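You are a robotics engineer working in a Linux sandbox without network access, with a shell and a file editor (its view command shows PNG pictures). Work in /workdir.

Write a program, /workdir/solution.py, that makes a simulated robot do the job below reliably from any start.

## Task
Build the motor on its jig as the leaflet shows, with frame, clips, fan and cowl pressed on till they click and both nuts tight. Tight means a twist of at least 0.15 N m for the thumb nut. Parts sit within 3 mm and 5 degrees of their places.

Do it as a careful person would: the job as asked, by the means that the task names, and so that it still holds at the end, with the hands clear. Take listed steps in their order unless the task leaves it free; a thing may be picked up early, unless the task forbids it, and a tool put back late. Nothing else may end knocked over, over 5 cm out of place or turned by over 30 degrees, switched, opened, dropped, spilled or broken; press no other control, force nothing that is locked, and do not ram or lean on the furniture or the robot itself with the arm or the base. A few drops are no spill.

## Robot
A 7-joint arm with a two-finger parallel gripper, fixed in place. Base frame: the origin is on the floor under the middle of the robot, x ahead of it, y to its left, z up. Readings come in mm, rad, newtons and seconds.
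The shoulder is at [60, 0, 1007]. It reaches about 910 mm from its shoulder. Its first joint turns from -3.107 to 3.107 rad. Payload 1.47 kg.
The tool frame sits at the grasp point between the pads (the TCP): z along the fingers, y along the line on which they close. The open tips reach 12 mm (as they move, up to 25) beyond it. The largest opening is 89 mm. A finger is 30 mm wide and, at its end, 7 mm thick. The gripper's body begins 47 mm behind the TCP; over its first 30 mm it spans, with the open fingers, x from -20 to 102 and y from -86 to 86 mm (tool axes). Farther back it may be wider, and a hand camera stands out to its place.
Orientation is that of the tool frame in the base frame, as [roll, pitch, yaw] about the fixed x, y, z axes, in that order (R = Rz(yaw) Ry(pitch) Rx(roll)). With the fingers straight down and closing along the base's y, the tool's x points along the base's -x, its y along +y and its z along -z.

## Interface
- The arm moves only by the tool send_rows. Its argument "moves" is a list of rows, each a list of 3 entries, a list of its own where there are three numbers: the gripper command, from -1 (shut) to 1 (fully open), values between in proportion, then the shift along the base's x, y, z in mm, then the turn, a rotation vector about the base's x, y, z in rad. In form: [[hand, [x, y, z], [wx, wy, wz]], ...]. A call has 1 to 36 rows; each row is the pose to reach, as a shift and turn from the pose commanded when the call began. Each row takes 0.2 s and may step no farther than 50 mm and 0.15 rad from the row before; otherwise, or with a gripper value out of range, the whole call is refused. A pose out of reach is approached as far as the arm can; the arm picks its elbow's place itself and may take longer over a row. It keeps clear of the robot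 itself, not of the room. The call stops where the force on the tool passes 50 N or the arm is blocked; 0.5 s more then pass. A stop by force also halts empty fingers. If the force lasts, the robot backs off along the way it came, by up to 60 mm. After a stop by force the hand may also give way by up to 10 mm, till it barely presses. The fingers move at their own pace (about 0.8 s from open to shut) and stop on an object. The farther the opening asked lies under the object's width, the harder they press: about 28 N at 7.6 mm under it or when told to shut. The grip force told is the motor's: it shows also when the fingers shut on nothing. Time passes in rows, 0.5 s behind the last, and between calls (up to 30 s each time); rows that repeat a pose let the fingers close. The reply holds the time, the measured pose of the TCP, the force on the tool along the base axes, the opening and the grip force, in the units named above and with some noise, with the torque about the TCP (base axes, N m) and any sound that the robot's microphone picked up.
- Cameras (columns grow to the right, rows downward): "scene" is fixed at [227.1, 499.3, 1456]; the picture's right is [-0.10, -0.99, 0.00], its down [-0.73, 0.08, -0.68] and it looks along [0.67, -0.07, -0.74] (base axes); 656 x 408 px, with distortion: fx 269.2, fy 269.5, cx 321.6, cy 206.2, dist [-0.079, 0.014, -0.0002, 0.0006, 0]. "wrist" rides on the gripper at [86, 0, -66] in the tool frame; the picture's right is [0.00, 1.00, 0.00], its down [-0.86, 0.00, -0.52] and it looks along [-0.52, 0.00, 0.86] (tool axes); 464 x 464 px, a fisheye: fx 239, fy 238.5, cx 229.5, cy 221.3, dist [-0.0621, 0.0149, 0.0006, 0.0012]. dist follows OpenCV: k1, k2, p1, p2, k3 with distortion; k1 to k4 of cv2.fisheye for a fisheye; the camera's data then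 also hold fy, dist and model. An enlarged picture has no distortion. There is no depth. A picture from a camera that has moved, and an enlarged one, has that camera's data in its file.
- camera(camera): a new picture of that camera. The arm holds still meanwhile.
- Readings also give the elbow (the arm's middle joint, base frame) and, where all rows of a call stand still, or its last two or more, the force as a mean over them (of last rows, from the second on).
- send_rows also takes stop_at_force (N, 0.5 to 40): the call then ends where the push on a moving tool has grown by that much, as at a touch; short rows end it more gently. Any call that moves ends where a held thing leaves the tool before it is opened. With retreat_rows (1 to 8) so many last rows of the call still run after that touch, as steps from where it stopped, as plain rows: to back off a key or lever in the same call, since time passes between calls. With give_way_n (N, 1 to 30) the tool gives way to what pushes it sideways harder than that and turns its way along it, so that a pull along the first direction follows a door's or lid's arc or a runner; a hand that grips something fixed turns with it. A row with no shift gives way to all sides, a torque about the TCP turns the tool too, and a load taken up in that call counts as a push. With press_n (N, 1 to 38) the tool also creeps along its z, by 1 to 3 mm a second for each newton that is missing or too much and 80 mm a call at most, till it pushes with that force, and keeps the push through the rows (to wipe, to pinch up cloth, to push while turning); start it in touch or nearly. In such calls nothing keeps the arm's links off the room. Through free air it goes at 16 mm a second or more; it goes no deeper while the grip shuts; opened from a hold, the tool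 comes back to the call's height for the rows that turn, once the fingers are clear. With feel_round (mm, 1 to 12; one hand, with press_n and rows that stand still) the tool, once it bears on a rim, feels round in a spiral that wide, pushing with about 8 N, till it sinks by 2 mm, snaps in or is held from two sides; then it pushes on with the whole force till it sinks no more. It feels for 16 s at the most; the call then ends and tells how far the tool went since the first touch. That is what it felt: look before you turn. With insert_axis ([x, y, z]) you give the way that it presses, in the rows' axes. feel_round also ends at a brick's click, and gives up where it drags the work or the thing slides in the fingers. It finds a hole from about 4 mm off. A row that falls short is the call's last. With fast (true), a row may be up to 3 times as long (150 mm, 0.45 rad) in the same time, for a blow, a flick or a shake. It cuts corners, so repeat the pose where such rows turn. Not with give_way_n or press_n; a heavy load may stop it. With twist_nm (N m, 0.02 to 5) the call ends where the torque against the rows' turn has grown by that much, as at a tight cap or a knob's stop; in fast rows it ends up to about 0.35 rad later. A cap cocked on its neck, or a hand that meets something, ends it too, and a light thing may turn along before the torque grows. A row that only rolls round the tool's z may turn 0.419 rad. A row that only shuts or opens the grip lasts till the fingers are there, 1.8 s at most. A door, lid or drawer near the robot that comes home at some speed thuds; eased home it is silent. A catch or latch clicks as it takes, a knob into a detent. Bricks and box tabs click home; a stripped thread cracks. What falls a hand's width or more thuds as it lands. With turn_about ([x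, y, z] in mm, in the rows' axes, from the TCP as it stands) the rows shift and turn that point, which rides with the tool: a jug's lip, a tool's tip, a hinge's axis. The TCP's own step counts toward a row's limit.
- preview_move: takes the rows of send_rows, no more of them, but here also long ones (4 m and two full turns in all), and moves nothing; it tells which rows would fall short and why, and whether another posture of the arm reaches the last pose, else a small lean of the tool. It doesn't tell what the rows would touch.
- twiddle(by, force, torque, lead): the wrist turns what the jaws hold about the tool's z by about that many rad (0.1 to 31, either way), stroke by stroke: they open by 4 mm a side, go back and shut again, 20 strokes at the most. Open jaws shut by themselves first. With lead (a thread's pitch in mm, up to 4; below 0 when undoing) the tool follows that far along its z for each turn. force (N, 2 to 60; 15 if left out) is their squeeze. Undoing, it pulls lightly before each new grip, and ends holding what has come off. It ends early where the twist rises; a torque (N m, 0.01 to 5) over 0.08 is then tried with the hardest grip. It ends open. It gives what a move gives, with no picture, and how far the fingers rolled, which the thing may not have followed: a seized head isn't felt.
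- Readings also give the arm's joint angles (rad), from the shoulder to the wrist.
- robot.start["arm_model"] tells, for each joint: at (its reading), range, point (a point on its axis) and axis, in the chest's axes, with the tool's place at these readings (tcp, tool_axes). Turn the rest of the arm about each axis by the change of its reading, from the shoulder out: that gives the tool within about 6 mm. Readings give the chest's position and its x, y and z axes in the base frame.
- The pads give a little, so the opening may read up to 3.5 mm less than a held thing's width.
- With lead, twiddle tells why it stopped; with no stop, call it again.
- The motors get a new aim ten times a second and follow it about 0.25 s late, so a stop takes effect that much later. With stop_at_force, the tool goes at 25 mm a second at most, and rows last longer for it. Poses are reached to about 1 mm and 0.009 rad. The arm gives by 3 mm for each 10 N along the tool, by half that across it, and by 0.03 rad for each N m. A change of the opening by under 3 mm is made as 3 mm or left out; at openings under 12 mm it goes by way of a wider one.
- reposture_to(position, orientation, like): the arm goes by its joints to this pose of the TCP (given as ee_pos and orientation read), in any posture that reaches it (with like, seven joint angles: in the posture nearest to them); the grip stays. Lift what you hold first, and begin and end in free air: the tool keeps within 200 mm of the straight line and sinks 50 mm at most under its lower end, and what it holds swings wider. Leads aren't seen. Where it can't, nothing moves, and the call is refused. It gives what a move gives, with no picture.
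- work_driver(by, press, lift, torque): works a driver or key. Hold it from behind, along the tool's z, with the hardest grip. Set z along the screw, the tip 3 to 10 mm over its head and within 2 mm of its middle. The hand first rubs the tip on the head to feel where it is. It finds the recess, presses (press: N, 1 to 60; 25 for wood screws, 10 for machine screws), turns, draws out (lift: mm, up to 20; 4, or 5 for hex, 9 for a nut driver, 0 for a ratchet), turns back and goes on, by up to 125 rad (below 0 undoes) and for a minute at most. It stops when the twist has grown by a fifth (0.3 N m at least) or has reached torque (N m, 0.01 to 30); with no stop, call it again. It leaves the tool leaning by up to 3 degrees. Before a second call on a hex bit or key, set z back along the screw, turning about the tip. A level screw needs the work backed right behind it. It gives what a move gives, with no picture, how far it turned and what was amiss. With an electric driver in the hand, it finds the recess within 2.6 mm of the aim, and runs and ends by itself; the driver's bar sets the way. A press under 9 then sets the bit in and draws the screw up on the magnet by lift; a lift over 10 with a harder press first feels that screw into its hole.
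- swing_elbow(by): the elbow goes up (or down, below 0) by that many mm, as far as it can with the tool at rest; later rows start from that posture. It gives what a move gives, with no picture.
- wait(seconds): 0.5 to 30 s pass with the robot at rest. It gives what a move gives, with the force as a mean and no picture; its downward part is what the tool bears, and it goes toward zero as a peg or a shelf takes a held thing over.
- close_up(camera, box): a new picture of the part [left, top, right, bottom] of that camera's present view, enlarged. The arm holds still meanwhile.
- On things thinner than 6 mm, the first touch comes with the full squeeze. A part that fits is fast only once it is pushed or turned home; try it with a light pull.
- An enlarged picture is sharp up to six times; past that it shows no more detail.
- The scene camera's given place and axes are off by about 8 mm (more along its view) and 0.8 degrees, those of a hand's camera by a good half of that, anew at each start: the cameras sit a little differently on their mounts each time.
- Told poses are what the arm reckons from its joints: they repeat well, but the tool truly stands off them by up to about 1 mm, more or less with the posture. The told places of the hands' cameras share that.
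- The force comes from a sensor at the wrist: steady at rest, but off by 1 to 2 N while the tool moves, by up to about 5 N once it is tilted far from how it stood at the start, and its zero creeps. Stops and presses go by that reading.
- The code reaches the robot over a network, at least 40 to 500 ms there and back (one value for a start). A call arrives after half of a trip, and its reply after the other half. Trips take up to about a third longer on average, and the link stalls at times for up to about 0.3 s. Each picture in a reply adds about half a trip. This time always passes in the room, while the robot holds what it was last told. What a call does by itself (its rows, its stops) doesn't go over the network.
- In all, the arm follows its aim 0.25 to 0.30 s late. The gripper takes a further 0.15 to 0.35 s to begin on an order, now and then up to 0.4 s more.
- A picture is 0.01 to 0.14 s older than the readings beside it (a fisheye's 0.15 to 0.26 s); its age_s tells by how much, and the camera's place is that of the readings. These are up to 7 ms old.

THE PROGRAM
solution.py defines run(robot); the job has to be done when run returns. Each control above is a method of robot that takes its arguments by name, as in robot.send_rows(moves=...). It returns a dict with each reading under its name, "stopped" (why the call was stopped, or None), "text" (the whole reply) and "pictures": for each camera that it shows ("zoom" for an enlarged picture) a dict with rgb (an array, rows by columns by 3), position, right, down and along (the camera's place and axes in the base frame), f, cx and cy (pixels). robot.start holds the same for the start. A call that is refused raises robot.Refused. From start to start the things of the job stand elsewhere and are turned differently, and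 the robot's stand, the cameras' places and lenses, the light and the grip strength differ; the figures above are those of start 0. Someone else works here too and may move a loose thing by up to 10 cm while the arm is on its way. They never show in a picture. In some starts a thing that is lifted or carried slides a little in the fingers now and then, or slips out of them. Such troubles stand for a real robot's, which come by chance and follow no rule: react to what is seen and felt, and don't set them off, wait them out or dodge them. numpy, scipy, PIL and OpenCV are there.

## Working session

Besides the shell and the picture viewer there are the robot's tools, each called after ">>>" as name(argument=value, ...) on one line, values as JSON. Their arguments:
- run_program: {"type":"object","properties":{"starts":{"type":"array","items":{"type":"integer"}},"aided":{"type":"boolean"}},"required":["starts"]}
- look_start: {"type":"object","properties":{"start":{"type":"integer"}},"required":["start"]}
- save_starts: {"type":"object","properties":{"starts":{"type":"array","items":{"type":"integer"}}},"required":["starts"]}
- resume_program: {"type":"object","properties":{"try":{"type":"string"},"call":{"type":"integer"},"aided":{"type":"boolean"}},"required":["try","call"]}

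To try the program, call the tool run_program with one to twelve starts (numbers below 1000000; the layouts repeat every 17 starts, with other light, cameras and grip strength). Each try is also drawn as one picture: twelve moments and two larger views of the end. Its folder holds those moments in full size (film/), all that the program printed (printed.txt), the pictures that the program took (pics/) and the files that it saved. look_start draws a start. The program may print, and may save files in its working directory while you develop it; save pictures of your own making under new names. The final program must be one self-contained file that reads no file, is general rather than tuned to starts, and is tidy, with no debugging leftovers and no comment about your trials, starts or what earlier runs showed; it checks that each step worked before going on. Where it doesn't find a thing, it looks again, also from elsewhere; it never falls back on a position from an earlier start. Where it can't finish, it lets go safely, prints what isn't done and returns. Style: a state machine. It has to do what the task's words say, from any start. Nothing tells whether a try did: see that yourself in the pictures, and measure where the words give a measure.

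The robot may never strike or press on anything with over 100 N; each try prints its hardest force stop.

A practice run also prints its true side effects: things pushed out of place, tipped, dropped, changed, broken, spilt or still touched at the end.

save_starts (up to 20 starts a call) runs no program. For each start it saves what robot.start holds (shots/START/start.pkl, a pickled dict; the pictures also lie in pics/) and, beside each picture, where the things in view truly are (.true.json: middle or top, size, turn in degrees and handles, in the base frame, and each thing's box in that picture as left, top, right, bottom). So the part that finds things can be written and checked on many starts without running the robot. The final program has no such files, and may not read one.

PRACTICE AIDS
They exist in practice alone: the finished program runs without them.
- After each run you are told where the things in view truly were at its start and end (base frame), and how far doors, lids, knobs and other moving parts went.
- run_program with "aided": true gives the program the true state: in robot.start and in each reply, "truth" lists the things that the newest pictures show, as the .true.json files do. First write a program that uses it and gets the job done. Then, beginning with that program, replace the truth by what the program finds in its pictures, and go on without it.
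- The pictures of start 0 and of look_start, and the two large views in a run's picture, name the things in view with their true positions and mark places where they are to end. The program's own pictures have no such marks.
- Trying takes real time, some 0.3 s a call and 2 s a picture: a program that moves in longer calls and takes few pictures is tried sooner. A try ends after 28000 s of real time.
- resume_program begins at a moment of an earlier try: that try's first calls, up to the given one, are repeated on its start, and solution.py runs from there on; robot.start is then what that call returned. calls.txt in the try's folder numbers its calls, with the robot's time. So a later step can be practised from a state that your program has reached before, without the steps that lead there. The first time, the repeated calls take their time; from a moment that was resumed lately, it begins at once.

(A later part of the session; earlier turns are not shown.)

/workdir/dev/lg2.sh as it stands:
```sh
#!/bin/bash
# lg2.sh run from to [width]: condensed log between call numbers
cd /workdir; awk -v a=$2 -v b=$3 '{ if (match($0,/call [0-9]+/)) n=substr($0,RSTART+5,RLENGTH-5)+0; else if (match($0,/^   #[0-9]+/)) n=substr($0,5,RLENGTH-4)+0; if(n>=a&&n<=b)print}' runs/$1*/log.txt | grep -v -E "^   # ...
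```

View /workdir/pics/m.png

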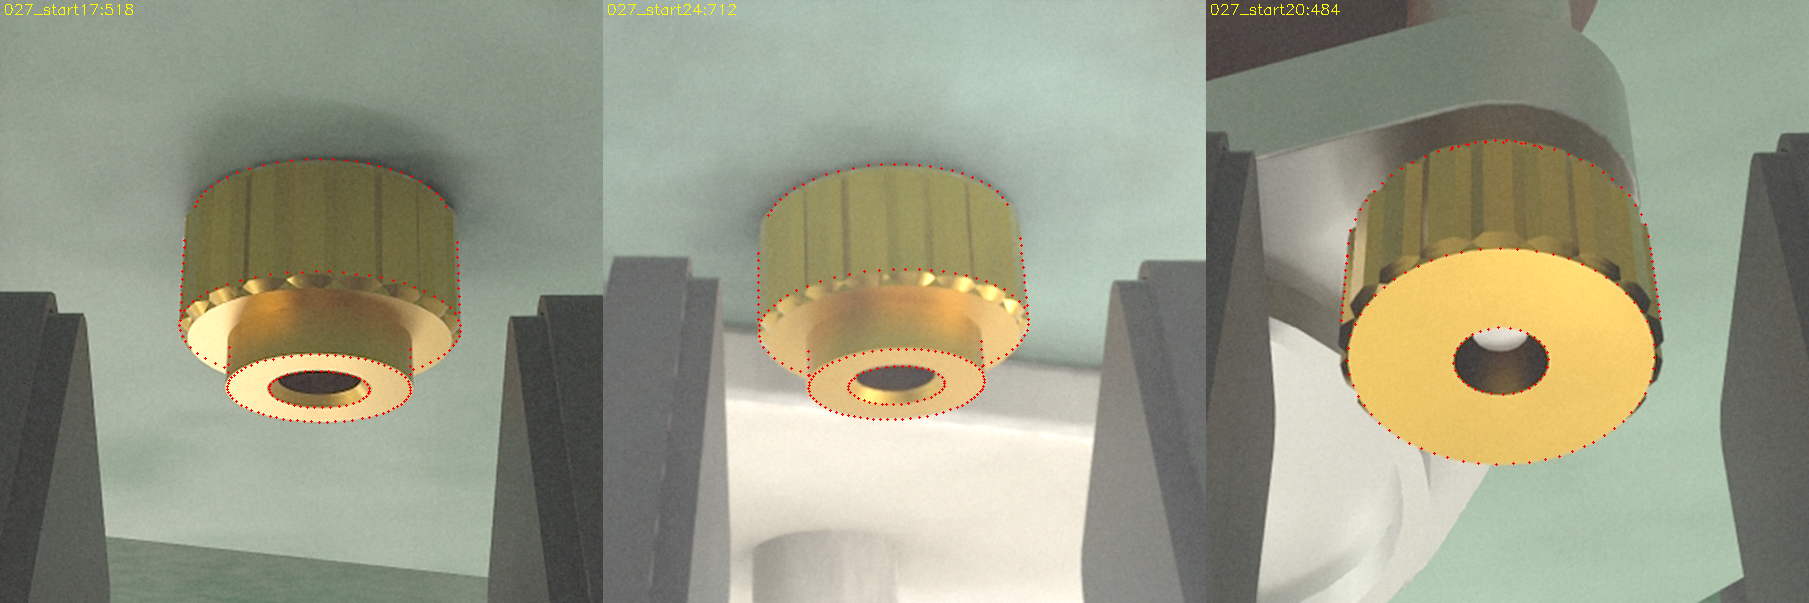

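```bash
cd /workdir; F='identify|fit|grasp|!!|#'; echo 24; dev/lg2.sh 027_start24 360 395 170 | grep -E "$F" | head -40; echo 18; dev/lg2.sh 027_start18 235 262 130 | grep -E "identify|grasp|!!|fit"; dev/lg2.sh 027_start18 364 385 130 | grep -E "identify|grasp|!!|fit"; echo 19;  dev/lg2.sh 027_start19 268 285 130 | grep -E "identify|grasp|!!|fit"
```

```text
24
 grasp at [634.56 47.85 769.71] wrist -124 tilt 25 room 22 cost 51 span 19.2 TURN to 0 slant 65 drop 0.0
 fit 0362_1_clip s0.88 n132 J[167.51 -91.05 -27.6 ] yaw15.6 up[ 15.38 -55.18]
 #365 7 {'stop': 6} t818 p[ 174.4 -116.2 -4.4] F[-0.1 -0.1 0.8] w30.7
 fit 0370_2_clip s0.94 n67 J[-119.59 -119.78 -22.63] yaw-130.3 up[-0.91 1.16]
 #372 5 {'stop': 4} t844 p[-101. -135.1 -9.2] F[ 0. -0.2 2.7] w19.2
 grasp at [424.38 251.47 769.01] wrist 60 tilt 0 room 34 cost 2 span 19.0
 #376 reposture_to t853 p[ -85.7 -142. 326.1] F[ 0.5 0.1 -0.2] w29.4
 fit 0378_3_clip s1.00 n90 J[-119.1 -120.21 -34.21] yaw-130.5 up[ 0.04 -0.08]
 #382 8 {'stop': 6} t866 p[-116.7 -122. -5.3] F[ 0.4 -0.2 -0.1] w29.4
 fit 0386_4_clip s0.79 n38 J[ 0.16 -64.5 133.56] yaw179.5 up[ 0.08 -1.59]
 fit 0386_5_clip s0.97 n34 J[ 0.75 -68.76 131.86] yaw179.7 up[ 0.07 10.2 ]
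 fit 0387_6_brushpla s0.76 n165 J[ 0.49 1.01 69.41] yaw-0.8 up[-0.05 -0.03]
 #389 6 {'stop': 5} t881 p[ -0. -24.2 105.1] F[ 0.4 -0.2 0.8] w19.2
 #390 9 {'stop': 15} t883 p[ -0. -23.8 105. ] F[-5.1 -2.7 11.4] w19.2
 #394 12 {'stop': 4} t892 p[ 0.4 -21.2 117.8] F[0.6 0. 0.7] w0.0 stopped in row 12
 #395 10 {'pres': 24} t895 p[ 1.1 -19.8 117.2] F[-7.8 -3.8 24.4] w0.0
18
!! TEST DROP at row 0 of 34
!! SETBACK bring the brush plate was lost or held up on the way
 identify at [292.86 82.79 -33.86] 6s [0.8, 0.79, 0.75, 0.62, 0.59, 0.43, 0.37, 0.34] tilt 180 bottom 12.4
 fit 0244_2_brushpla s0.79 n384 J[296.95 80.14 -10.38] yaw-179.1 up[-0.06 -0.34]
!! SETBACK choose the fingers cannot get at the brush plate
 identify at [294.98 82.79 -33.86] 3s [0.86, 0.82, 0.8, 0.69, 0.62, 0.58, 0.4, 0.4] tilt 179 bottom 12.1
 fit 0251_4_brushpla s0.79 n368 J[297.04 80.09 -10.59] yaw-179.0 up[-0.12 0.72]
!! SETBACK choose the fingers cannot get at the brush plate
 identify at [294.98 82.79 -33.86] 4s [0.86, 0.86, 0.85, 0.85, 0.81, 0.81, 0.36, 0.34] tilt 0 bottom 17.7
 fit 0258_6_brushpla s0.86 n504 J[296.76 80.17 -16.26] yaw-179.2 up[0.03 0.13]
 grasp at [853.05 104.52 776.2 ] wrist -32 tilt 26 room 3 cost 34 span 58.0
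 fit 0260_7_brushpla s0.82 n231 J[297.31 80.15 -16.54] yaw0.8 up[0.02 0.01]
 fit 0365_0_clip s0.96 n56 J[ 1.48 21.57 75.57] yaw-1.0 up[0.13 0.16]
 fit 0365_2_clip s0.96 n56 J[ 1.48 21.57 75.57] yaw-1.0 up[0.13 0.16]
 grasp at [592.42 97.34 769.15] wrist 69 tilt 0 room 15 cost 7 span 19.0
 fit 0367_3_clip s0.01 n90 J[ 110.02 -107.06 -33.94] yaw-139.8 up[0. 0.]
!! SETBACK approach the clip is not where it was
 identify at [ 31.26 -89.61 -33.86] 12s [0.64, 0.63, 0.63, 0.63, 0.62, 0.62, 0.61, 0.55] tilt 2 bottom -0.4
 fit 0374_5_clip s0.63 n144 J[ 35.59 -90.75 -34.1 ] yaw-148.4 up[ 0.41 -1.67]
 grasp at [555.62 168.14 769.08] wrist -122 tilt 0 room 2 cost 30 span 19.0
 fit 0376_6_clip s0.99 n90 J[ 35.75 -90.84 -34.22] yaw31.7 up[-0.03 0.08]
 fit 0382_7_clip s0.50 n34 J[ -0.89 -64.45 133.4 ] yaw179.4 up[0.07 1.89]
 fit 0382_8_clip s0.92 n39 J[ -0.89 -64.28 134.09] yaw179.4 up[-0. -3.09]
 fit 0383_9_brushpla s0.80 n161 J[ 1.08 1.01 69.64] yaw-0.9 up[-0.04 -0.03]
19
 fit 0269_5_clip s0.80 n75 J[-0.37 21.17 74.88] yaw0.0 up[-0.15 0.63]
 fit 0269_7_clip s0.79 n76 J[-0.36 21.17 74.88] yaw0.0 up[-0.17 0.66]
 grasp at [584.88 93.17 769.37] wrist 33 tilt 0 room 13 cost 9 span 19.0
 fit 0271_8_clip s0.08 n100 J[ 115.18 -119.22 -33.8 ] yaw175.1 up[0. 0.01]
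!! SETBACK approach the clip is not where it was
 identify at [ 74.91 -188.33 -33.61] 6s [0.8, 0.79, 0.78, 0.73, 0.66, 0.65, 0.65, 0.64] tilt 1 bottom -1.3
 fit 0278_0_clip s0.77 n158 J[ 76.92 -186.65 -35.13] yaw175.3 up[-0.72 0.16]
 grasp at [514.57 66.64 769.06] wrist 32 tilt 0 room 17 cost 10 span 19.0
 fit 0280_1_clip s0.81 n90 J[ 77.24 -186.92 -34.25] yaw175.7 up[-0.04 0.01]
```

```bash
cd /workdir; wc -l src/*.py; cat dev/cfg.json; cat src/a_geom.py src/b_shapes.py
```

```text
  102 src/a_geom.py
  368 src/b_shapes.py
  407 src/c_vision.py
  189 src/d_hand.py
  135 src/e_steps.py
  660 src/f_job.py
 1861 total
{"until":99,"slips":5}
"""Builds the leaflet's small motor on its jig.

The hand camera is calibrated on the jig, the bench is searched for the parts, and a state machine
takes each part through find, pick, carry, fit and check. Parts are located by fitting their edges
to close-ups. Lengths are in mm and angles in rad; poses are 4 x 4 matrices in the base frame.
"""
from dataclasses import dataclass, replace
from functools import cached_property
from itertools import product

import cv2
import numpy as np
from scipy.ndimage import maximum_filter1d, minimum_filter1d
from scipy.optimize import least_squares
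from scipy.spatial import cKDTree
from scipy.spatial.transform import Rotation

PI = np.pi
DEG = PI / 180


class Trouble(Exception):
    """Something did not go as it should; the message says what."""


# ------------------------------------------------------------------------------------------ poses

def pose(position=(0, 0, 0), yaw=0.0, lean=(0, 0, 0)):
    """The pose at a position, turned by the rotation vector lean and then by yaw about the vertical."""
    out = np.eye(4)
    out[:3, :3] = (Rotation.from_rotvec([0, 0, yaw]) * Rotation.from_rotvec(lean)).as_matrix()
    out[:3, 3] = position
    return out


def shift(x=0.0, y=0.0, z=0.0):
    return pose((x, y, z))


def inverse(frame):
    return np.linalg.inv(frame)


def carry(frame, points):
    """Points of a frame, in the frame that it is given in."""
    return np.asarray(points, float) @ frame[:3, :3].T + frame[:3, 3]


def turn_of(matrix):
    return Rotation.from_matrix(matrix[:3, :3]).as_rotvec()


def yaw_of(frame):
    return np.arctan2(frame[1, 0], frame[0, 0])


def tilt_of(frame):
    return np.arccos(np.clip(frame[2, 2], -1, 1))


def wrap(angle, period=2 * PI):
    return (angle + period / 2) % period - period / 2


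def heading(angle):
    return np.array([np.cos(angle), np.sin(angle), 0.0])


def gap(first, second):
    """The level distance between two poses."""
    return np.linalg.norm(first[:2, 3] - second[:2, 3])


def alike(first, second):
    """Whether two poses of the tool put the pads in much the same place."""
    change = inverse(first) @ second
    return np.linalg.norm(change[:3, 3]) < 12 and min(abs(change[1, 1]), change[2, 2]) > np.cos(20 * DEG)


def thinned(points, cell):
    """One of the points from each cube of that size, the highest."""
    points = points[np.argsort(-points[:, 2])]
    return points[np.unique(points // cell, axis=0, return_index=True)[1]]


def upright(frame):
    return pose(frame[:3, 3], yaw_of(frame))


def leaning(x=0.0, y=0.0, z=0.0):
    """A turn by so many degrees about the z axis, then about the y axis and then about the x axis."""
    return pose(lean=Rotation.from_euler("zyx", (z, y, x), degrees=True).as_rotvec())


FINGERS_DOWN = np.diag([1.0, -1.0, -1.0, 1.0])


def tool_pose(position, yaw, tilt=0.0):
    """The tool with its camera's side towards yaw; with tilt the fingers point that way as well."""
    return pose(position, yaw, (0, -tilt, 0)) @ FINGERS_DOWN


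# ----------------------------------------------------------------------------------------- shapes
# An outline is a function that gives the signed distance from it, below zero inside.

def disc(radius, x0=0.0, y0=0.0):
    return lambda x, y: np.hypot(x - x0, y - y0) - radius


def box(length, width, x0=0.0, y0=0.0):
    return lambda x, y: np.maximum(abs(x - x0) - length / 2, abs(y - y0) - width / 2)


def wedge(half_angle):
    """A sector about the y axis."""
    return lambda x, y: abs(x) * np.cos(half_angle) - y * np.sin(half_angle)


def mirrored(outline):
    return lambda x, y: outline(abs(x), abs(y))


def joined(*outlines):
    return lambda x, y: np.min([outline(x, y) for outline in outlines], axis=0)


def common(*outlines):
    return lambda x, y: np.max([outline(x, y) for outline in outlines], axis=0)


def without(outline, *holes):
    return lambda x, y: np.maximum(outline(x, y), -joined(*holes)(x, y))


def ring(outer, inner):
    return without(disc(outer), disc(inner))


STUD = 43.0                     # from the motor's axis to each stud
FLANK = np.arcsin(18 / STUD)    # slant of a flange's flat sides


def flange(x, y):
    """The lozenge of the end shields and the brush plate."""
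    x, y = abs(x), abs(y)
    along = x * np.cos(FLANK) - y * np.sin(FLANK)
    flat = x * np.sin(FLANK) + y * np.cos(FLANK) - 29
    end = np.where(along > STUD * np.cos(FLANK), np.hypot(x - STUD, y) - 11, flat)
    return np.where(along < 0, np.hypot(x, y) - 29, end)


def normals(outline, points, step=0.01):
    x, y = points.T
    slope = np.c_[outline(x + step, y) - outline(x - step, y), outline(x, y + step) - outline(x, y - step)]
    return slope / np.maximum(np.linalg.norm(slope, axis=1, keepdims=True), 1e-9)


class Prism:
    """An outline drawn out from foot to top. From above, its top rim, its sides and its base may show as clean edges."""

    def __init__(self, outline, foot, top, rim=True, sides=False, base=False):
        self.outline, self.foot, self.top, self.shows_sides = outline, foot, top, sides
        self.levels = [top] * rim + [foot] * base

    @cached_property
    def loops(self):
        """Points along the outline, with their normals."""
        grid = np.arange(-80, 80, 0.2)
        inside = (self.outline(*np.meshgrid(grid, grid)) < 0).astype(np.uint8)
        loops = []
        for contour in cv2.findContours(inside, cv2.RETR_LIST, cv2.CHAIN_APPROX_NONE)[0]:
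            points = grid[contour[:, 0]]
            for _ in range(2):
                points = points - normals(self.outline, points) * self.outline(*points.T)[:, None]
            loops.append((points, normals(self.outline, points)))
        return loops

    def rim(self, levels):
        """Points and directions along its level edges, away from corners."""
        edges = [np.zeros((0, 6))]
        for height in levels:
            for points, normal in self.loops:
                smooth = (np.roll(normal, 5, 0) * np.roll(normal, -5, 0)).sum(1) > 0.6
                keep = np.flatnonzero(smooth)[::int(np.clip(len(points) / 60, 3, 12))]
                level = np.zeros(len(keep))
                edges.append(np.c_[points[keep], level + height, -normal[keep, 1], normal[keep, 0], level])
        return np.vstack(edges)

    def silhouette(self, eye):
        """Points and directions along the upright edges that bound it as seen from eye."""
        edges = [np.zeros((0, 6))]
        heights = np.arange(self.foot + 1.2, self.top - 1, np.clip((self.top - self.foot) / 20, 0.7, 1.5))
        for points, normal in self.loops:
            facing = (normal * (points - eye[:2])).sum(1) < 0
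            for index in np.flatnonzero(facing != np.roll(facing, 1)):
                edges.append(np.array([[*points[index], z, 0, 0, 1] for z in heights]).reshape(-1, 6))
        return np.vstack(edges)

    def skin(self, spacing):
        """Points all over its sides and its ends."""
        around = np.vstack([points[::round(spacing / 0.25)] for points, _ in self.loops])
        x, y = (axis.ravel() for axis in np.meshgrid(*[np.arange(-80, 80, spacing)] * 2))
        heights = np.linspace(self.foot, self.top, int((self.top - self.foot) / spacing) + 2)
        return np.vstack([np.c_[x, y, 0 * x + z][self.outline(x, y) < 0] for z in (self.foot, self.top)]
                         + [np.c_[around, np.full(len(around), z)] for z in heights])


class Shape:
    """A thing's prisms. The one with index face is its most telling top face, and paint is that face's colour.

    It looks the same after a turn by period (0 for a round thing), and upside down as well if it is reversible.
    Fallen over, it lies in one of the rests, which are given as for leaning().
    """

    def __init__(self, name, prisms, paint=None, period=0.0, face=0, reversible=False, rests=()):
        self.name, self.prisms, self.paint, self.period = name, prisms, paint, period
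        self.face = prisms[face]
        self.height = max(prism.top for prism in prisms)
        self.flips = [pose()] + [shift(z=self.height) @ leaning(y=180)] * reversible
        self.rests = [pose()] + [leaning(*rest) for rest in rests]

    @cached_property
    def rims(self):
        return np.vstack([prism.rim(prism.levels) for prism in self.prisms])

    @cached_property
    def all_rims(self):
        """Its level edges, save those that another prism covers or nearly repeats."""
        rims = []
        for prism, up in product(self.prisms, (1, -1)):
            rim = prism.rim([prism.top if up > 0 else prism.foot])
            inward = np.c_[-rim[:, 4], rim[:, 3], np.full(len(rim), up)]
            keep = ~self.holds(rim[:, :3] + 0.6 * inward)
            for other, edges in rims:
                if len(edges) and abs(edges[0, 2] - rim[0, 2]) < 1.5:
                    keep &= abs(other.outline(rim[:, 0], rim[:, 1])) > 1.5
            rims.append((prism, rim[keep]))
        return np.vstack([edges for _, edges in rims])

    @cached_property
    def cloud(self):
        return np.vstack([prism.skin(3.0) for prism in self.prisms])

    @cached_property
    def skin(self):
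        return np.vstack([prism.skin(1.0) for prism in self.prisms])

    @cached_property
    def radius(self):
        return np.linalg.norm(self.cloud[:, :2], axis=1).max()

    @cached_property
    def centre(self):
        """About its centre of mass."""
        return self.skin.mean(0)

    @cached_property
    def size(self):
        """How far it reaches from its centre."""
        return np.linalg.norm(self.cloud - self.centre, axis=1).max()

    @cached_property
    def middle(self):
        spots = self.spots(-np.inf, 0)
        return (spots.min(0) + spots.max(0)) / 2

    def holds(self, points, margin=0.0):
        """Which of the points (in its own frame) lie inside it, grown by the margin."""
        inside = np.zeros(points.shape[:-1], bool)
        for prism in self.prisms:
            level = (points[..., 2] > prism.foot - margin) & (points[..., 2] < prism.top + margin)
            inside[level] |= prism.outline(points[level][:, 0], points[level][:, 1]) < margin
        return inside

    def hides(self, points, eye):
        """Which of the points it hides from the eye, all in its own frame."""
        rays = eye - points
        start = 0.8 / np.linalg.norm(rays, axis=1)
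        leave = (np.linalg.norm(points[:, :2], axis=1) + self.radius) / (np.linalg.norm(rays[:, :2], axis=1) + 1e-9)
        hidden = np.zeros(len(points), bool)
        for prism in self.prisms:
            ends = (np.array([[prism.foot + 0.15], [prism.top - 0.15]]) - points[:, 2]) / (rays[:, 2] + 1e-9)
            low, high = np.maximum(ends.min(0), start), np.minimum(ends.max(0), np.minimum(leave, 1.0))
            open_to = np.flatnonzero((high > low) & ~hidden)
            shares = low[open_to] + np.linspace(0, 1, 20)[:, None] ** 2 * (high - low)[open_to]
            x, y = (points[open_to, :2] + shares[..., None] * rays[open_to, :2]).transpose(2, 0, 1)
            hidden[open_to] = (prism.outline(x, y) < -0.15).any(0)
        return hidden

    def edges(self, eye, complete):
        """Its clean edges as seen from above, or all its edges."""
        sides = [prism.silhouette(eye) for prism in self.prisms if complete or prism.shows_sides]
        return np.vstack([self.all_rims if complete else self.rims] + sides)

    def spots(self, low, high):
        """Points on the plane of its face whose distance from the face's outline lies between low and high."""
        grid = np.linspace(-1, 1, 48) * (self.radius + max(high, 0))
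        x, y = (axis.ravel() for axis in np.meshgrid(grid, grid))
        distance = self.face.outline(x, y)
        keep = (distance > low) & (distance < high)
        return np.c_[x[keep], y[keep], np.full(keep.sum(), self.face.top)]


@dataclass
class Paint:
    """A colour: the logarithms of red and of blue over green, and the range of brightness beside the bench's."""
    red: float
    blue: float
    spread: float
    darkest: float = 0.0
    lightest: float = 9.0


METAL = Paint(0.0, -0.01, 0.08, darkest=0.85)
PLASTIC = Paint(0.0, -0.01, 0.09)
BLACK = Paint(0.02, 0.01, 0.09, lightest=0.85)
BLUE = Paint(-0.31, 0.34, 0.17)
ORANGE = Paint(0.54, -0.52, 0.17)
COPPER = Paint(0.38, -0.28, 0.2)
BRASS = Paint(0.23, -0.7, 0.18)
BROWN = Paint(0.33, -0.17, 0.11)
RED = Paint(0.55, -0.07, 0.2)

STUD_HOLES = mirrored(disc(3.5, STUD))
LUGS = joined(disc(29), mirrored(disc(10, STUD)), box(2 * STUD, 16))

JIG = Shape("jig", [
    Prism(box(155.4, 103.6), -34, -25.05),
    Prism(joined(ring(25.9, 9), mirrored(disc(7.8, STUD))), -25.05, -1.05),
    Prism(mirrored(disc(3, 33.7, 21.2)), -25, 10, rim=False)], BLACK, PI)
DRIVE_SHIELD = Shape("drive end shield", [
    Prism(without(flange, disc(6.5)), 0, 7.5, rim=False),
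    Prism(without(flange, disc(13.2)), 7.5, 9.8, rim=False),
    Prism(flange, 9.7, 9.8),
    Prism(ring(24.1, 14.15), 9.8, 13.9),
    Prism(mirrored(disc(3, STUD)), 9.8, 24, rim=False)], METAL, PI, face=2, rests=[(180, 0)])
FAN_SHIELD = Shape("fan end shield", [
    Prism(without(flange, disc(6.5), STUD_HOLES), 0, 11.9),
    Prism(ring(25.7, 23.6), 11.9, 15.7)], METAL, PI, rests=[(180, 0)])
BEARING = Shape("bearing", [
    Prism(ring(10.7, 7.41), 7.9, 8),
    Prism(ring(13, 5.2), 0, 7.9, rim=False, sides=True)], RED, reversible=True, rests=[(90, 0)])
FRAME = Shape("frame", [
    Prism(without(LUGS, disc(24.95)), 52, 59.6),
    Prism(ring(29, 25), 0, 52, rim=False, sides=True),
    Prism(mirrored(without(disc(10, STUD), disc(3.35, STUD))), 0, 7.8),
    Prism(mirrored(disc(3, STUD)), 59.6, 110, rim=False, sides=True)], BLUE, PI,
    rests=[(90, 0, roll) for roll in range(-24, 25, 12)])
MAGNET = Shape("magnet", [
    Prism(common(ring(24.05, 18.65), wedge(53.8 * DEG)), 0, 54, base=True),
    Prism(common(ring(24.45, 18.3), wedge(55.5 * DEG)), 1, 53, rim=False, sides=True)], BLACK, 2 * PI,
    reversible=True, rests=[(90, 0), (-90, 0)])
ARMATURE = Shape("armature", [
    Prism(disc(17.3), 47.5, 81.2, sides=True, base=True),
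    Prism(disc(15), 81.2, 81.3),
    Prism(disc(13), 81.3, 88, rim=False),
    Prism(disc(10), 88, 109.4, sides=True),
    Prism(disc(7), 109.4, 115.5),
    Prism(disc(5), 115.5, 129.1, sides=True),
    Prism(disc(4), 129.1, 144.7, sides=True),
    Prism(disc(2.8), 144.7, 146),
    Prism(disc(5), 0, 47.5, rim=False)], COPPER, face=1, rests=[(76, 0), (90, 0), (101, 0)])
BRUSH_PLATE = Shape("brush plate", [
    Prism(without(flange, disc(11.9), STUD_HOLES), 0, 6),
    Prism(mirrored(without(box(14, 14.6, 0, 20.3), box(10.8, 16, 0, 18))), 6, 11, rim=False)], BROWN, PI,
    rests=[(180, 0)])
BRUSH = Shape("brush", [Prism(box(9.8, 14.5), 0, 13.5, sides=True, base=True)], BLACK, PI,
              reversible=True, rests=[(90, 0), (0, 90)])
CLIP = Shape("clip", [
    Prism(box(19.2, 13.1), 14.6, 16.9),
    Prism(mirrored(box(2.1, 13.1, 8.5)), 0, 14.6, rim=False, sides=True)], ORANGE, PI,
    rests=[(90, 0), (0, 90), (180, 0)])
SLEEVE = Shape("sleeve", [Prism(ring(7.47, 4.24), 0, 20)], METAL, reversible=True, rests=[(90, 0)])
NUT = Shape("thumb nut", [
    Prism(ring(10.75, 3.33), 14, 15),
    Prism(ring(11.4, 3.33), 7.5, 14, rim=False),
    Prism(ring(7.3, 4.0), 0, 7, rim=False)], BRASS, rests=[(90, 0), (180, 0)])
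FAN = Shape("fan", [
    Prism(ring(22.46, 20.89), 0, 13.9),
    Prism(ring(8, 4.13), 0, 14.9),
    Prism(ring(22.4, 4.2), 0, 13.4, rim=False)], PLASTIC, face=2, rests=[(90, 0), (180, 0)])
COWL = Shape("cowl", [
    Prism(ring(28.8, 26.2), 0, 24),
    Prism(joined(disc(6.35), ring(12.03, 10.15), ring(17.57, 15.55), ring(23.07, 21.03)), 22, 24),
    Prism(disc(28.7), 22.1, 23.9, rim=False)], BLACK, face=2, rests=[(90, 0), (180, 0)])


def holder(length, width, radius, height):
    """A bolted plate with a post on it."""
    bolts = mirrored(disc(6, length / 2 - 11, width / 2 - 11))
    return Shape("holder", [Prism(box(length, width), 0, 8), Prism(bolts, 8, 12), Prism(disc(radius), 8, height)])


HOLDERS = {BEARING: holder(84, 84, 9, 27), BRUSH_PLATE: holder(140, 84, 17, 24), ARMATURE: holder(72, 72, 17, 45)}
STORED = {BEARING: 18.0, BRUSH_PLATE: 18.0, ARMATURE: 8.0}      # how high their holders keep these over the bench


def tip_reach(width):
    """How far the finger tips stand beyond the TCP at an opening; the fingers swing on 55 mm links."""
    return np.sqrt(55 ** 2 - (width / 2 - 9) ** 2) - 29.8


def hand_blocks(width):
    """One side of the hand as blocks in the tool's frame, a little oversize: their least and greatest x, y and z."""
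    tip, inner = tip_reach(width), width / 2
    return np.array([
        [(-15.5, inner - 0.8, tip - 12), (15.5, inner + 8.2, tip + 0.5)],
        [(-16, inner - 0.8, tip - 30), (16, inner + 14.2, tip - 12)],
        [(-18, inner - 1, tip - 48), (18, inner + 30, tip - 30)],
        [(-21, inner - 1, -47), (21, inner + 45, tip - 48)],
        [(-22, -86, -150), (22, 86, -45)],
        [(0, -35, -150), (104, 35, -45)],
        [(-56, -55, -300), (60, 55, -82)]])


def fingers(width):
    """The fingers and the palm as a shape in the tool's frame."""
    shape = Shape("fingers", [Prism(mirrored(box(*(high - low)[:2], *(high + low)[:2] / 2)), low[2], high[2])
                              for low, high in hand_blocks(width)[:5]])
    shape.radius = 90.0
    return shape


def clearance(tool, width, points):
    """How near the hand comes to the points on its way along its fingers to a pose."""
    local = carry(inverse(tool), points)
    local[:, 1] = abs(local[:, 1])
    return min(np.c_[low[:2] - local[:, :2], local - high].max(1).min(initial=np.inf) for low, high in hand_blocks(width))


def underside(tool, width):
    """The height of the hand's lowest corner."""
    up = tool[2, :3].copy()
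    up[1] = -abs(up[1])
    return tool[2, 3] + (hand_blocks(width) * up).min(1).sum(1).min()


@dataclass(eq=False)
class Thing:
    """A shape somewhere, and how well the pictures bear that out (0 to 1). A stray may lie any way up."""
    shape: Shape
    pose: np.ndarray
    score: float = 1.0
    stray: bool = False

    @property
    def middle(self):
        """The middle of its face, or a stray's centre."""
        return carry(self.pose, self.shape.centre if self.stray else self.shape.middle)

    @property
    def cloud(self):
        return carry(self.pose, self.shape.cloud)

    @property
    def bottom(self):
        return self.cloud[:, 2].min()

    @property
    def bounds(self):
        """Points that a picture of it should take in."""
        rims = self.shape.rims[:, :3]
        return self.cloud if self.stray else carry(self.pose, np.vstack([rims, rims * [1, 1, 0]]))

    def holds(self, points, margin=0.0):
        return self.shape.holds(carry(inverse(self.pose), points), margin)

    def moved(self, frame, score=1.0):
        return replace(self, pose=frame, score=score)
```

```bash
cd /workdir; cat src/c_vision.py
```

```text
# ----------------------------------------------------------------------------------------- vision

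class View:
    """A picture of the hand camera, with the camera's pose corrected by the calibration."""

    def __init__(self, picture, tool, width):
        self.picture, self.tool, self.width = picture, tool, width
        self.image = cv2.GaussianBlur(picture["rgb"].astype(np.float32), (0, 0), 0.7)
        axes = np.array([picture["right"], picture["down"], picture["along"]]).T
        self.told = pose(picture["position"], lean=turn_of(axes))
        self.camera, self.edge_maps = self.told, {}

    def correct(self, mount, bias):
        self.camera = shift(*-bias) @ self.told @ mount
        return self

    @property
    def eye(self):
        return self.camera[:3, 3]

    def project(self, points):
        return lens(self.picture, (points - self.eye) @ self.camera[:3, :3])

    def inside(self, pixels, border=3):
        size = np.array(self.image.shape[1::-1])
        return ((pixels > border) & (pixels < size - 1 - border)).all(-1)

    def sample(self, pixels):
        """The colours at a table of pixels."""
        grid = pixels.astype(np.float32)
        return cv2.remap(self.image, grid[..., 0], grid[..., 1], cv2.INTER_CUBIC, borderMode=cv2.BORDER_REPLICATE)

    def visible(self, points, screens):
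        """Which points are in the picture and hidden neither by the fingers nor by the things in screens."""
        free = self.inside(self.project(points))
        for screen in [Thing(fingers(self.width), self.tool), *screens]:
            to_screen = inverse(screen.pose)
            free[free] = ~screen.shape.hides(carry(to_screen, points[free]), carry(to_screen, self.eye))
        return free

    def edges_of(self, thing, screens=()):
        """The thing's edge points, in its own frame, that should show."""
        edges = thing.shape.edges(carry(inverse(thing.pose), self.eye), thing.stray)
        return edges[self.visible(carry(thing.pose, edges[:, :3]), [thing, *screens])]

    def edge_map(self, blur):
        blur = round(blur, 1)
        if blur not in self.edge_maps:
            self.edge_maps[blur] = edge_directions(self.image, blur, np.ones(self.image.shape[:2], bool))
        return self.edge_maps[blur]

    def scale(self, point):
        """Pixels per mm at a point."""
        return self.picture["f"] / ((point - self.eye) @ self.camera[:3, 2])

    def trace(self, frame, edges, reach):
        """Looks across each edge point for the picture's edge: its pixel, the direction across, and if one is there."""
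        points = carry(frame, edges[:, :3])
        pixels = self.project(points)
        along = self.project(points + 0.1 * edges[:, 3:] @ frame[:3, :3].T) - pixels
        along /= np.maximum(np.linalg.norm(along, axis=1, keepdims=True), 1e-9)
        across = np.c_[along[:, 1], -along[:, 0]]
        steps = np.arange(-reach - 1, reach + 1.01, 0.5)
        line = pixels[:, None] + steps[:, None] * across[:, None]
        profile = np.mean([self.sample(line + side * along[:, None]) for side in (-2, -1, 0, 1, 2)], axis=0)
        slope = np.linalg.norm(profile[:, 2:] - profile[:, :-2], axis=2)
        before, here, after, steps = slope[:, :-2], slope[:, 1:-1], slope[:, 2:], steps[2:-2]
        merit = ((here >= before) & (here >= after)) * np.sqrt(here) * np.exp(-0.5 * (steps / (0.8 * reach)) ** 2)
        pick = np.arange(len(edges)), merit.argmax(1)
        bend = np.minimum(before[pick] - 2 * here[pick] + after[pick], -1e-6)
        offset = steps[pick[1]] + np.clip(0.25 * (before[pick] - after[pick]) / bend, -0.5, 0.5)
        return pixels + offset[:, None] * across, across, (merit[pick] > 0) & (here[pick] > 2.5)

    def misfit(self, frame, edges, trace):
        """How many pixels each traced edge lies from where the frame puts it."""
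        pixels, across, found = trace
        return ((self.project(carry(frame, edges[:, :3])) - pixels) * across).sum(1)[found]

    def tints(self, points, screens):
        """The tints at those of the points that show."""
        pixels = self.project(points)
        return tint_of(self.sample(pixels[None])[0])[self.visible(points, screens)]


def lens(picture, points):
    """The pixels of points given in the camera's own axes."""
    flat, depth = points[..., :2], points[..., 2:]
    if picture.get("model") == "fisheye":
        radius = np.maximum(np.linalg.norm(flat, axis=-1, keepdims=True), 1e-9)
        angle = np.arctan2(radius, depth)
        flat = flat / radius * angle * np.polyval([*picture["dist"][::-1], 1], angle ** 2)
    else:
        flat = flat / np.maximum(depth, 1e-3)
    return flat * [picture["f"], picture.get("fy", picture["f"])] + [picture["cx"], picture["cy"]]


def edge_directions(image, blur, known):
    """The cosine and sine of twice the direction across the picture's edges, fading to zero where there is none."""
    logs = np.log(cv2.GaussianBlur(image, (0, 0), blur) + 25) * np.float32(max(blur, 1.0) / 32)
    dx, dy = cv2.Scharr(logs, -1, 1, 0), cv2.Scharr(logs, -1, 0, 1)
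    xx, yy, xy = (dx * dx).sum(2), (dy * dy).sum(2), (dx * dy).sum(2)
    floor = 0.02 ** 2 + 4 * np.median((xx + yy)[known]) if known.any() else 1.0
    weight = (known / (xx + yy + floor)).astype(np.float32)
    return (xx - yy) * weight, 2 * xy * weight


def tint_of(colours):
    """The logarithms of red and of blue over green."""
    logs = np.log(np.maximum(colours, 0) + 2)
    return logs[..., ::2] - logs[..., 1:2]


def closeness(tints, tint, spread):
    return np.exp(-(((tints - tint) ** 2).sum(-1) / (1.3 * spread) ** 2) ** 2).astype(np.float32)


@dataclass
class Palette:
    """The tints that the camera gives to the jig's neutral grey and to the bench."""
    grey: np.ndarray
    bench: np.ndarray

    def share(self, view, thing, screens):
        """How much of what shows of the thing has its colour."""
        tints, paint = view.tints(thing.cloud, [thing, *screens]), thing.shape.paint
        return closeness(tints - self.grey, [paint.red, paint.blue], paint.spread).sum() / max(len(tints), 1)


class Plan:
    """A picture redrawn on a square of a plane (the frame's x and y), as maps of edge directions and colours."""

    def __init__(self, view, frame, half, cell, palette=None):
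        self.view, self.frame, self.cell, self.palette = view, frame, cell, palette
        self.count = int(half / cell)
        grid = np.arange(-self.count, self.count + 1) * cell
        x, y = np.meshgrid(grid, grid)
        pixels = view.project(carry(frame, np.stack([x, y, 0 * x], -1)))
        fineness = view.scale(frame[:3, 3]) * cell
        image = cv2.GaussianBlur(view.image, (0, 0), max(0.5 * fineness, 0.3))
        image = cv2.remap(image, *pixels.astype(np.float32).transpose(2, 0, 1), cv2.INTER_LINEAR,
                          borderMode=cv2.BORDER_REPLICATE)
        self.known = view.inside(pixels)
        self.directions = edge_directions(image, 0.7, self.known)
        if palette:
            image = cv2.GaussianBlur(image, (0, 0), 0.7)
            self.tints, light = tint_of(image), image.mean(2)
            self.shade = np.log(light + 5)
            self.bench = closeness(self.tints, palette.bench, 0.08) * self.known
            around = [cv2.GaussianBlur(layer, (0, 0), 15 / cell) for layer in (light * self.bench, self.bench)]
            self.light = light * (around[1] + 1e-6) / (around[0] + 1e-6 * light + 1e-9)

    def painted(self, paint):
        """Where the plan has that colour, 0 to 1."""
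        fit_light = np.clip(np.minimum(self.light - paint.darkest, paint.lightest - self.light) * 5 + 1, 0, 1)
        return closeness(self.tints - self.palette.grey, [paint.red, paint.blue], paint.spread) * fit_light * self.known

    def bare(self, points):
        """Whether the plan shows bare bench at each of the points."""
        cells = (carry(inverse(self.frame), points)[..., :2] / self.cell + self.count).astype(np.float32)
        return cv2.remap(self.bench, cells[..., 0], cells[..., 1], cv2.INTER_LINEAR) > 0.5

    def covered(self, things):
        """Where the plan shows any of the things."""
        eye = carry(inverse(self.frame), self.view.eye)
        mask = np.zeros(self.known.shape, np.uint8)
        for thing in things:
            points = carry(inverse(self.frame), thing.cloud)
            spots = eye[:2] + (points[:, :2] - eye[:2]) * eye[2] / (eye[2] - points[:, 2:])
            cells = np.round(spots / self.cell).astype(int) + self.count
            column, row = cells[((cells >= 0) & (cells < len(mask))).all(1)].T
            mask[row, column] = 1
        return cv2.dilate(mask, np.ones([2 * round(3 / self.cell) + 1] * 2, np.uint8)) > 0

    def newcomers(self, earlier, gone, known, holders, shape):
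        """Points on the plane where the shape may have come to lie since an earlier plan from the same place.

        The things in gone were in that one, and those in known are in this one. An emptied holder counts for little.
        """
        both = self.known & earlier.known
        shade = self.shade - earlier.shade
        change = np.maximum(np.linalg.norm(self.tints - earlier.tints, axis=2) / 0.1,
                            abs(shade - np.median(shade[both])) / 0.4)
        left = earlier.covered(gone)
        new = ((change > 1) | left) & (self.bench < 0.5) & both & ~self.covered(known)
        new = cv2.morphologyEx(new.astype(np.float32), cv2.MORPH_OPEN, np.ones((2, 2)))
        emptied = left & self.covered(holders) & (closeness(self.tints, self.palette.grey, 0.12) > 0.5)
        weight = (0.4 + self.painted(shape.paint)) * np.where(emptied, 0.15, 1)
        heat = cv2.GaussianBlur(new * weight, (0, 0), 0.4 * shape.size / self.cell)
        rows, columns = np.indices(heat.shape)
        spots = []
        while heat.max() > 0.1 and len(spots) < 4:
            row, column = np.unravel_index(heat.argmax(), heat.shape)
            spots.append(carry(self.frame, ((column - self.count) * self.cell, (row - self.count) * self.cell, 0)))
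            heat[np.hypot(rows - row, columns - column) * self.cell < 1.2 * shape.size] = 0
        return spots

    def search(self, shape, level, yaws, count=1, within=np.inf, on_bench=False):
        """The places where the shape matches best, with its foot at that level over the plane.

        Its rims have to show as edges. With a palette, its face must also have its colour, and the ground
        beside it must not (or must be bare bench).
        """
        eye = carry(inverse(self.frame), self.view.eye)
        grow = eye[2] / (eye[2] - level - shape.face.top)
        rims = shape.rims[abs(shape.rims[:, 2] - shape.face.top) < 2.5]
        size = int((shape.radius + 6) * grow / self.cell) + 2
        x, y = np.meshgrid(*[np.arange(-size, size + 1) * self.cell / grow] * 2)
        if self.palette:
            paint = self.painted(shape.paint)
            ground = self.bench if on_bench else 1 - paint

        def mean_over(layer, kernel):
            return cv2.filter2D(layer.astype(np.float32), -1, kernel.astype(np.float32), borderType=cv2.BORDER_CONSTANT)

        best, best_yaw = np.full(self.known.shape, -1.0), np.zeros(self.known.shape)
        for yaw in yaws:
            turn = pose(yaw=yaw)[:2, :2]
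            column, row = (np.round(rims[:, :2] @ turn.T * grow / self.cell).astype(int) + size).T
            double = 2 * (np.arctan2(rims[:, 4], rims[:, 3]) + yaw + PI / 2)
            match = 0
            for direction, weight in zip(self.directions, (np.cos(double), np.sin(double))):
                kernel = np.zeros(x.shape)
                np.add.at(kernel, (row, column), weight / len(rims))
                match = match + mean_over(direction, kernel)
            if self.palette:
                distance = shape.face.outline(*(np.stack([x, y], -1) @ turn).transpose(2, 0, 1))
                face, beside = distance < -0.5, (distance > 2.5) & (distance < 6)
                colour = mean_over(paint, face / face.sum()) * mean_over(ground, beside / beside.sum())
                match = np.sqrt(np.maximum(match, 0) * np.maximum(colour, 0))
            best_yaw[match > best] = yaw
            best = np.maximum(best, match)
        rows, columns = np.indices(best.shape)
        best[np.hypot(rows - self.count, columns - self.count) * self.cell > within] = -1
        things = []
        for _ in range(count):
            row, column = np.unravel_index(best.argmax(), best.shape)
            spot = eye[:2] + ((np.array([column, row]) - self.count) * self.cell - eye[:2]) / grow
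            things.append(Thing(shape, self.frame @ pose((*spot, level), best_yaw[row, column]), best[row, column]))
            best[np.hypot(rows - row, columns - column) * self.cell < max(8.0, 0.4 * shape.radius)] = -1
        return things


def yaws_of(shape, cell, span=None):
    """Turns to try for a shape on a map with such cells: all, or those within span of zero."""
    if not shape.period:
        return [0.0]
    span = shape.period / 2 if span is None else min(span, shape.period / 2)
    count = int(np.ceil(span * shape.radius / (2.0 * cell)))
    return np.linspace(-span, span, 2 * count + 1)


def pivot_of(thing):
    return shift(*thing.middle)


def seek(view, thing, spans, screens=(), pivot=None, step=0.8):
    """The thing moved to where its edges match the view best, by at most spans along and about the pivot's axes."""
    pivot = pivot_of(thing) if pivot is None else pivot
    edges = view.edges_of(thing, screens)
    if len(edges) < 8:
        return thing.moved(thing.pose, 0.0)
    edges = edges[::len(edges) // 150 + 1]
    local = inverse(pivot) @ thing.pose
    points, along = carry(local, edges[:, :3]), edges[:, 3:] @ local[:3, :3].T
    scale = view.scale(pivot[:3, 3])
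    step = max(step, 1 / scale)
    cosines, sines = view.edge_map(max(0.7, 0.55 * step * scale))
    levers = [1, 1, 1] + [np.linalg.norm(np.delete(points, axis, 1), axis=1).mean() for axis in range(3)]
    grids = [np.linspace(-span, span, 2 * int(np.ceil(span * lever / step)) + 1) for span, lever in zip(spans, levers)]
    shifts = np.array(list(product(*grids[:3])))
    best = -1.0, thing.pose
    for lean in product(*grids[3:]):
        turned = pivot @ pose(lean=lean)
        places = carry(turned, points)
        run = view.project(places + 0.1 * along @ turned[:3, :3].T) - view.project(places)
        double = 2 * np.arctan2(run[:, 1], run[:, 0]) + PI
        pixels = view.project(places + (shifts @ pivot[:3, :3].T)[:, None])
        column, row = np.clip(pixels + 0.5, 0, np.array(cosines.shape[::-1]) - 1).astype(int).transpose(2, 0, 1)
        match = (cosines[row, column] * np.cos(double) + sines[row, column] * np.sin(double)).mean(1)
        match *= 1 - 0.1 * np.linalg.norm(np.c_[shifts, np.tile(lean, (len(shifts), 1))] / np.add(spans, 1e-9), axis=1)
        if match.max() > best[0]:
            best = match.max(), pivot @ pose(shifts[match.argmax()], lean=lean) @ local
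    return thing.moved(best[1], float(best[0]))


def fit(views, thing, slack, screens=(), pivot=None, reach=1.2):
    """The thing moved onto its edges in the views. slack is the doubt about its pose along and about the pivot's axes.

    The score is the share of its edges that the pictures show in their places.
    """
    pivot = pivot_of(thing) if pivot is None else pivot
    local, slack = inverse(pivot) @ thing.pose, np.array(slack, float)

    def moved(change):
        return pivot @ pose(change[:3] * slack[:3], lean=change[3:] * slack[3:]) @ local

    change = np.zeros(6)
    scale = views[0].scale(pivot[:3, 3])
    widest, blur = max(3.0, reach * scale), max(0.25, 0.08 * scale)
    for pixels in np.geomspace(widest, max(2.0, 0.4 * scale), 4):
        now = thing.moved(moved(change))
        edges = [view.edges_of(now, screens) for view in views]
        if min(map(len, edges)) < 8:
            return now.moved(now.pose, 0.0)
        traces = [view.trace(now.pose, points, pixels) for view, points in zip(views, edges)]

        def errors(guess):
            frame = moved(guess)
            misfits = np.concatenate([v.misfit(frame, e, t) for v, e, t in zip(views, edges, traces)])
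            softened = np.sign(misfits) * np.sqrt(np.log1p((misfits / (pixels / 4)) ** 2)) * pixels / 4
            return np.r_[softened / blur * np.sqrt(15 / max(len(misfits), 15)), guess]

        change = least_squares(errors, change, method="lm", max_nfev=70, x_scale=1.0, ftol=1e-4).x
    result = moved(change)
    support = []
    for view, points in zip(views, edges):
        tolerance = max(0.8, 0.2 * scale)
        near = abs(view.misfit(result, points, view.trace(result, points, max(3.0, 2 * tolerance))))
        support.append((near < tolerance).sum() / len(points))
    return thing.moved(result, float(np.mean(support)))


def locate(view, thing, doubt, screens=(), turn=6 * DEG):
    """A thing at a known height and lean as the view shows it, within doubt of where it is thought to be."""
    turns = thing.stray or thing.shape.period > 0
    near = seek(view, thing, (doubt, doubt, 0, 0, 0, turn * turns), screens)
    lean = 0.02 if thing.stray else 0.003
    return fit([view], near, (5, 5, 0.3, lean, lean, 0.2 * turns + 1e-5), screens)


def identify(views, shape, spot, screens):
    """The shape as it lies on or a little over a spot, any way up, according to two views."""
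    step, doubt = np.clip(shape.size / 20, 0.9, 2.0), 6 + 0.3 * shape.size
    guesses = []
    for rest in shape.rests:
        period = shape.period if abs(rest[2, 2]) > 0.99 else PI * (1 + (len(shape.flips) == 1 or shape.period > PI))
        tries = []
        for yaw in np.arange(0, period or 1e-9, 7.5 * DEG):
            thing = Thing(shape, pose(yaw=yaw) @ rest, stray=True)
            thing.pose = shift(*spot[:2] - thing.middle[:2], spot[2] - thing.bottom) @ thing.pose
            tries.append(seek(views[0], thing, (doubt, doubt, 0, 0, 0, 0), step=step))
        scores = np.array([thing.score for thing in tries])
        peaks = np.flatnonzero(scores >= maximum_filter1d(scores, 5, mode="wrap"))
        guesses += sorted((tries[index] for index in peaks), key=lambda thing: -thing.score)[:4]
    fits = []
    for guess in sorted(guesses, key=lambda thing: -thing.score)[:12]:
        guess = seek(views[0], guess, (step, step, 0, 0, 0, 9 * DEG), step=step / 2)
        sight = views[0].eye - guess.middle
        pivot = pose(guess.middle, lean=np.cross((0, 0, 1), sight) / np.linalg.norm(sight))
        propped = seek(views[1], guess, (0, 0, 14, 20 * DEG, 20 * DEG, 0), pivot=pivot, step=step)
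        propped = seek(views[0], propped, (step, step, 0, 0, 0, 3 * DEG), step=step / 2)
        fits += [(1.0, fit(views, guess, (4, 4, 0.5, 0.02, 0.02, 0.2), screens, reach=2.2)),
                 (0.8, fit(views, propped, (4, 4, 4, 0.2, 0.2, 0.2), screens, reach=2.5))]

    def merit(entry):
        """How many edges a fit explains, weighed by how likely it is that the thing lies so."""
        weight, thing = entry
        thing.score = support(views, thing, screens)
        sunk = np.clip((spot[2] - 1.5 - thing.bottom) / 6, 0, 1)
        return weight * (1 - sunk) * (thing.score - 0.25) * sum(len(view.edges_of(thing, screens)) for view in views)

    return max(sorted(fits, key=lambda entry: -entry[0] * entry[1].score)[:12], key=merit)[1]


def support(views, thing, screens):
    """The thing's score in views that may disagree by a fraction of a millimetre."""
    return np.mean([fit([view], thing, (0.5, 0.5, 0.2, 0.01, 0.01, 0.01), screens).score for view in views])


def candidates(view, centre, half, palette, shapes):
    """Places where the view may show each of the shapes, within half of a point on the bench."""
    plans = {cell: Plan(view, pose(centre), half, cell, palette) for cell in (1.0, 2.0)}
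    finds = []
    for shape in shapes:
        cell = 2.0 if shape.radius > 24 and shape.period else 1.0
        level = STORED.get(shape, 0.0)
        things = plans[cell].search(shape, level, yaws_of(shape, 1.3 * cell), count=4, on_bench=shape not in STORED)
        finds += [(thing, view) for thing in things if thing.score > 0.25]
    return finds


def sort_out(finds, wanted, known):
    """The best of the finds: no more of a shape than wanted lists, and none in the place of another thing."""
    def clashes(thing, view, others):
        near = [other for other in others if gap(other.pose, thing.pose) < 160]
        return any(other.holds(thing.cloud, -0.5).mean() > 0.02 or not view.visible(thing.middle[None], [other])[0]
                   or np.linalg.norm((other.middle - thing.middle)[:2]) < 10 for other in near)

    chosen = []
    queue = [(thing.score, False, thing, view) for thing, view in finds]
    while queue:
        queue.sort(key=lambda entry: entry[0])
        merit, fitted, thing, view = queue.pop()
        if merit < 0.35:
            break
        if sum(t.shape is thing.shape for t in chosen) >= wanted.count(thing.shape):
            continue
        if clashes(thing, view, known + chosen):
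            continue
        if fitted:
            chosen.append(thing.moved(upright(thing.pose), merit))
        else:
            thing = locate(view, thing, 1 + 0.08 * thing.shape.height, turn=4 * DEG)
            queue.append((merit * np.sqrt(thing.score), True, thing, view))
    return chosen
```

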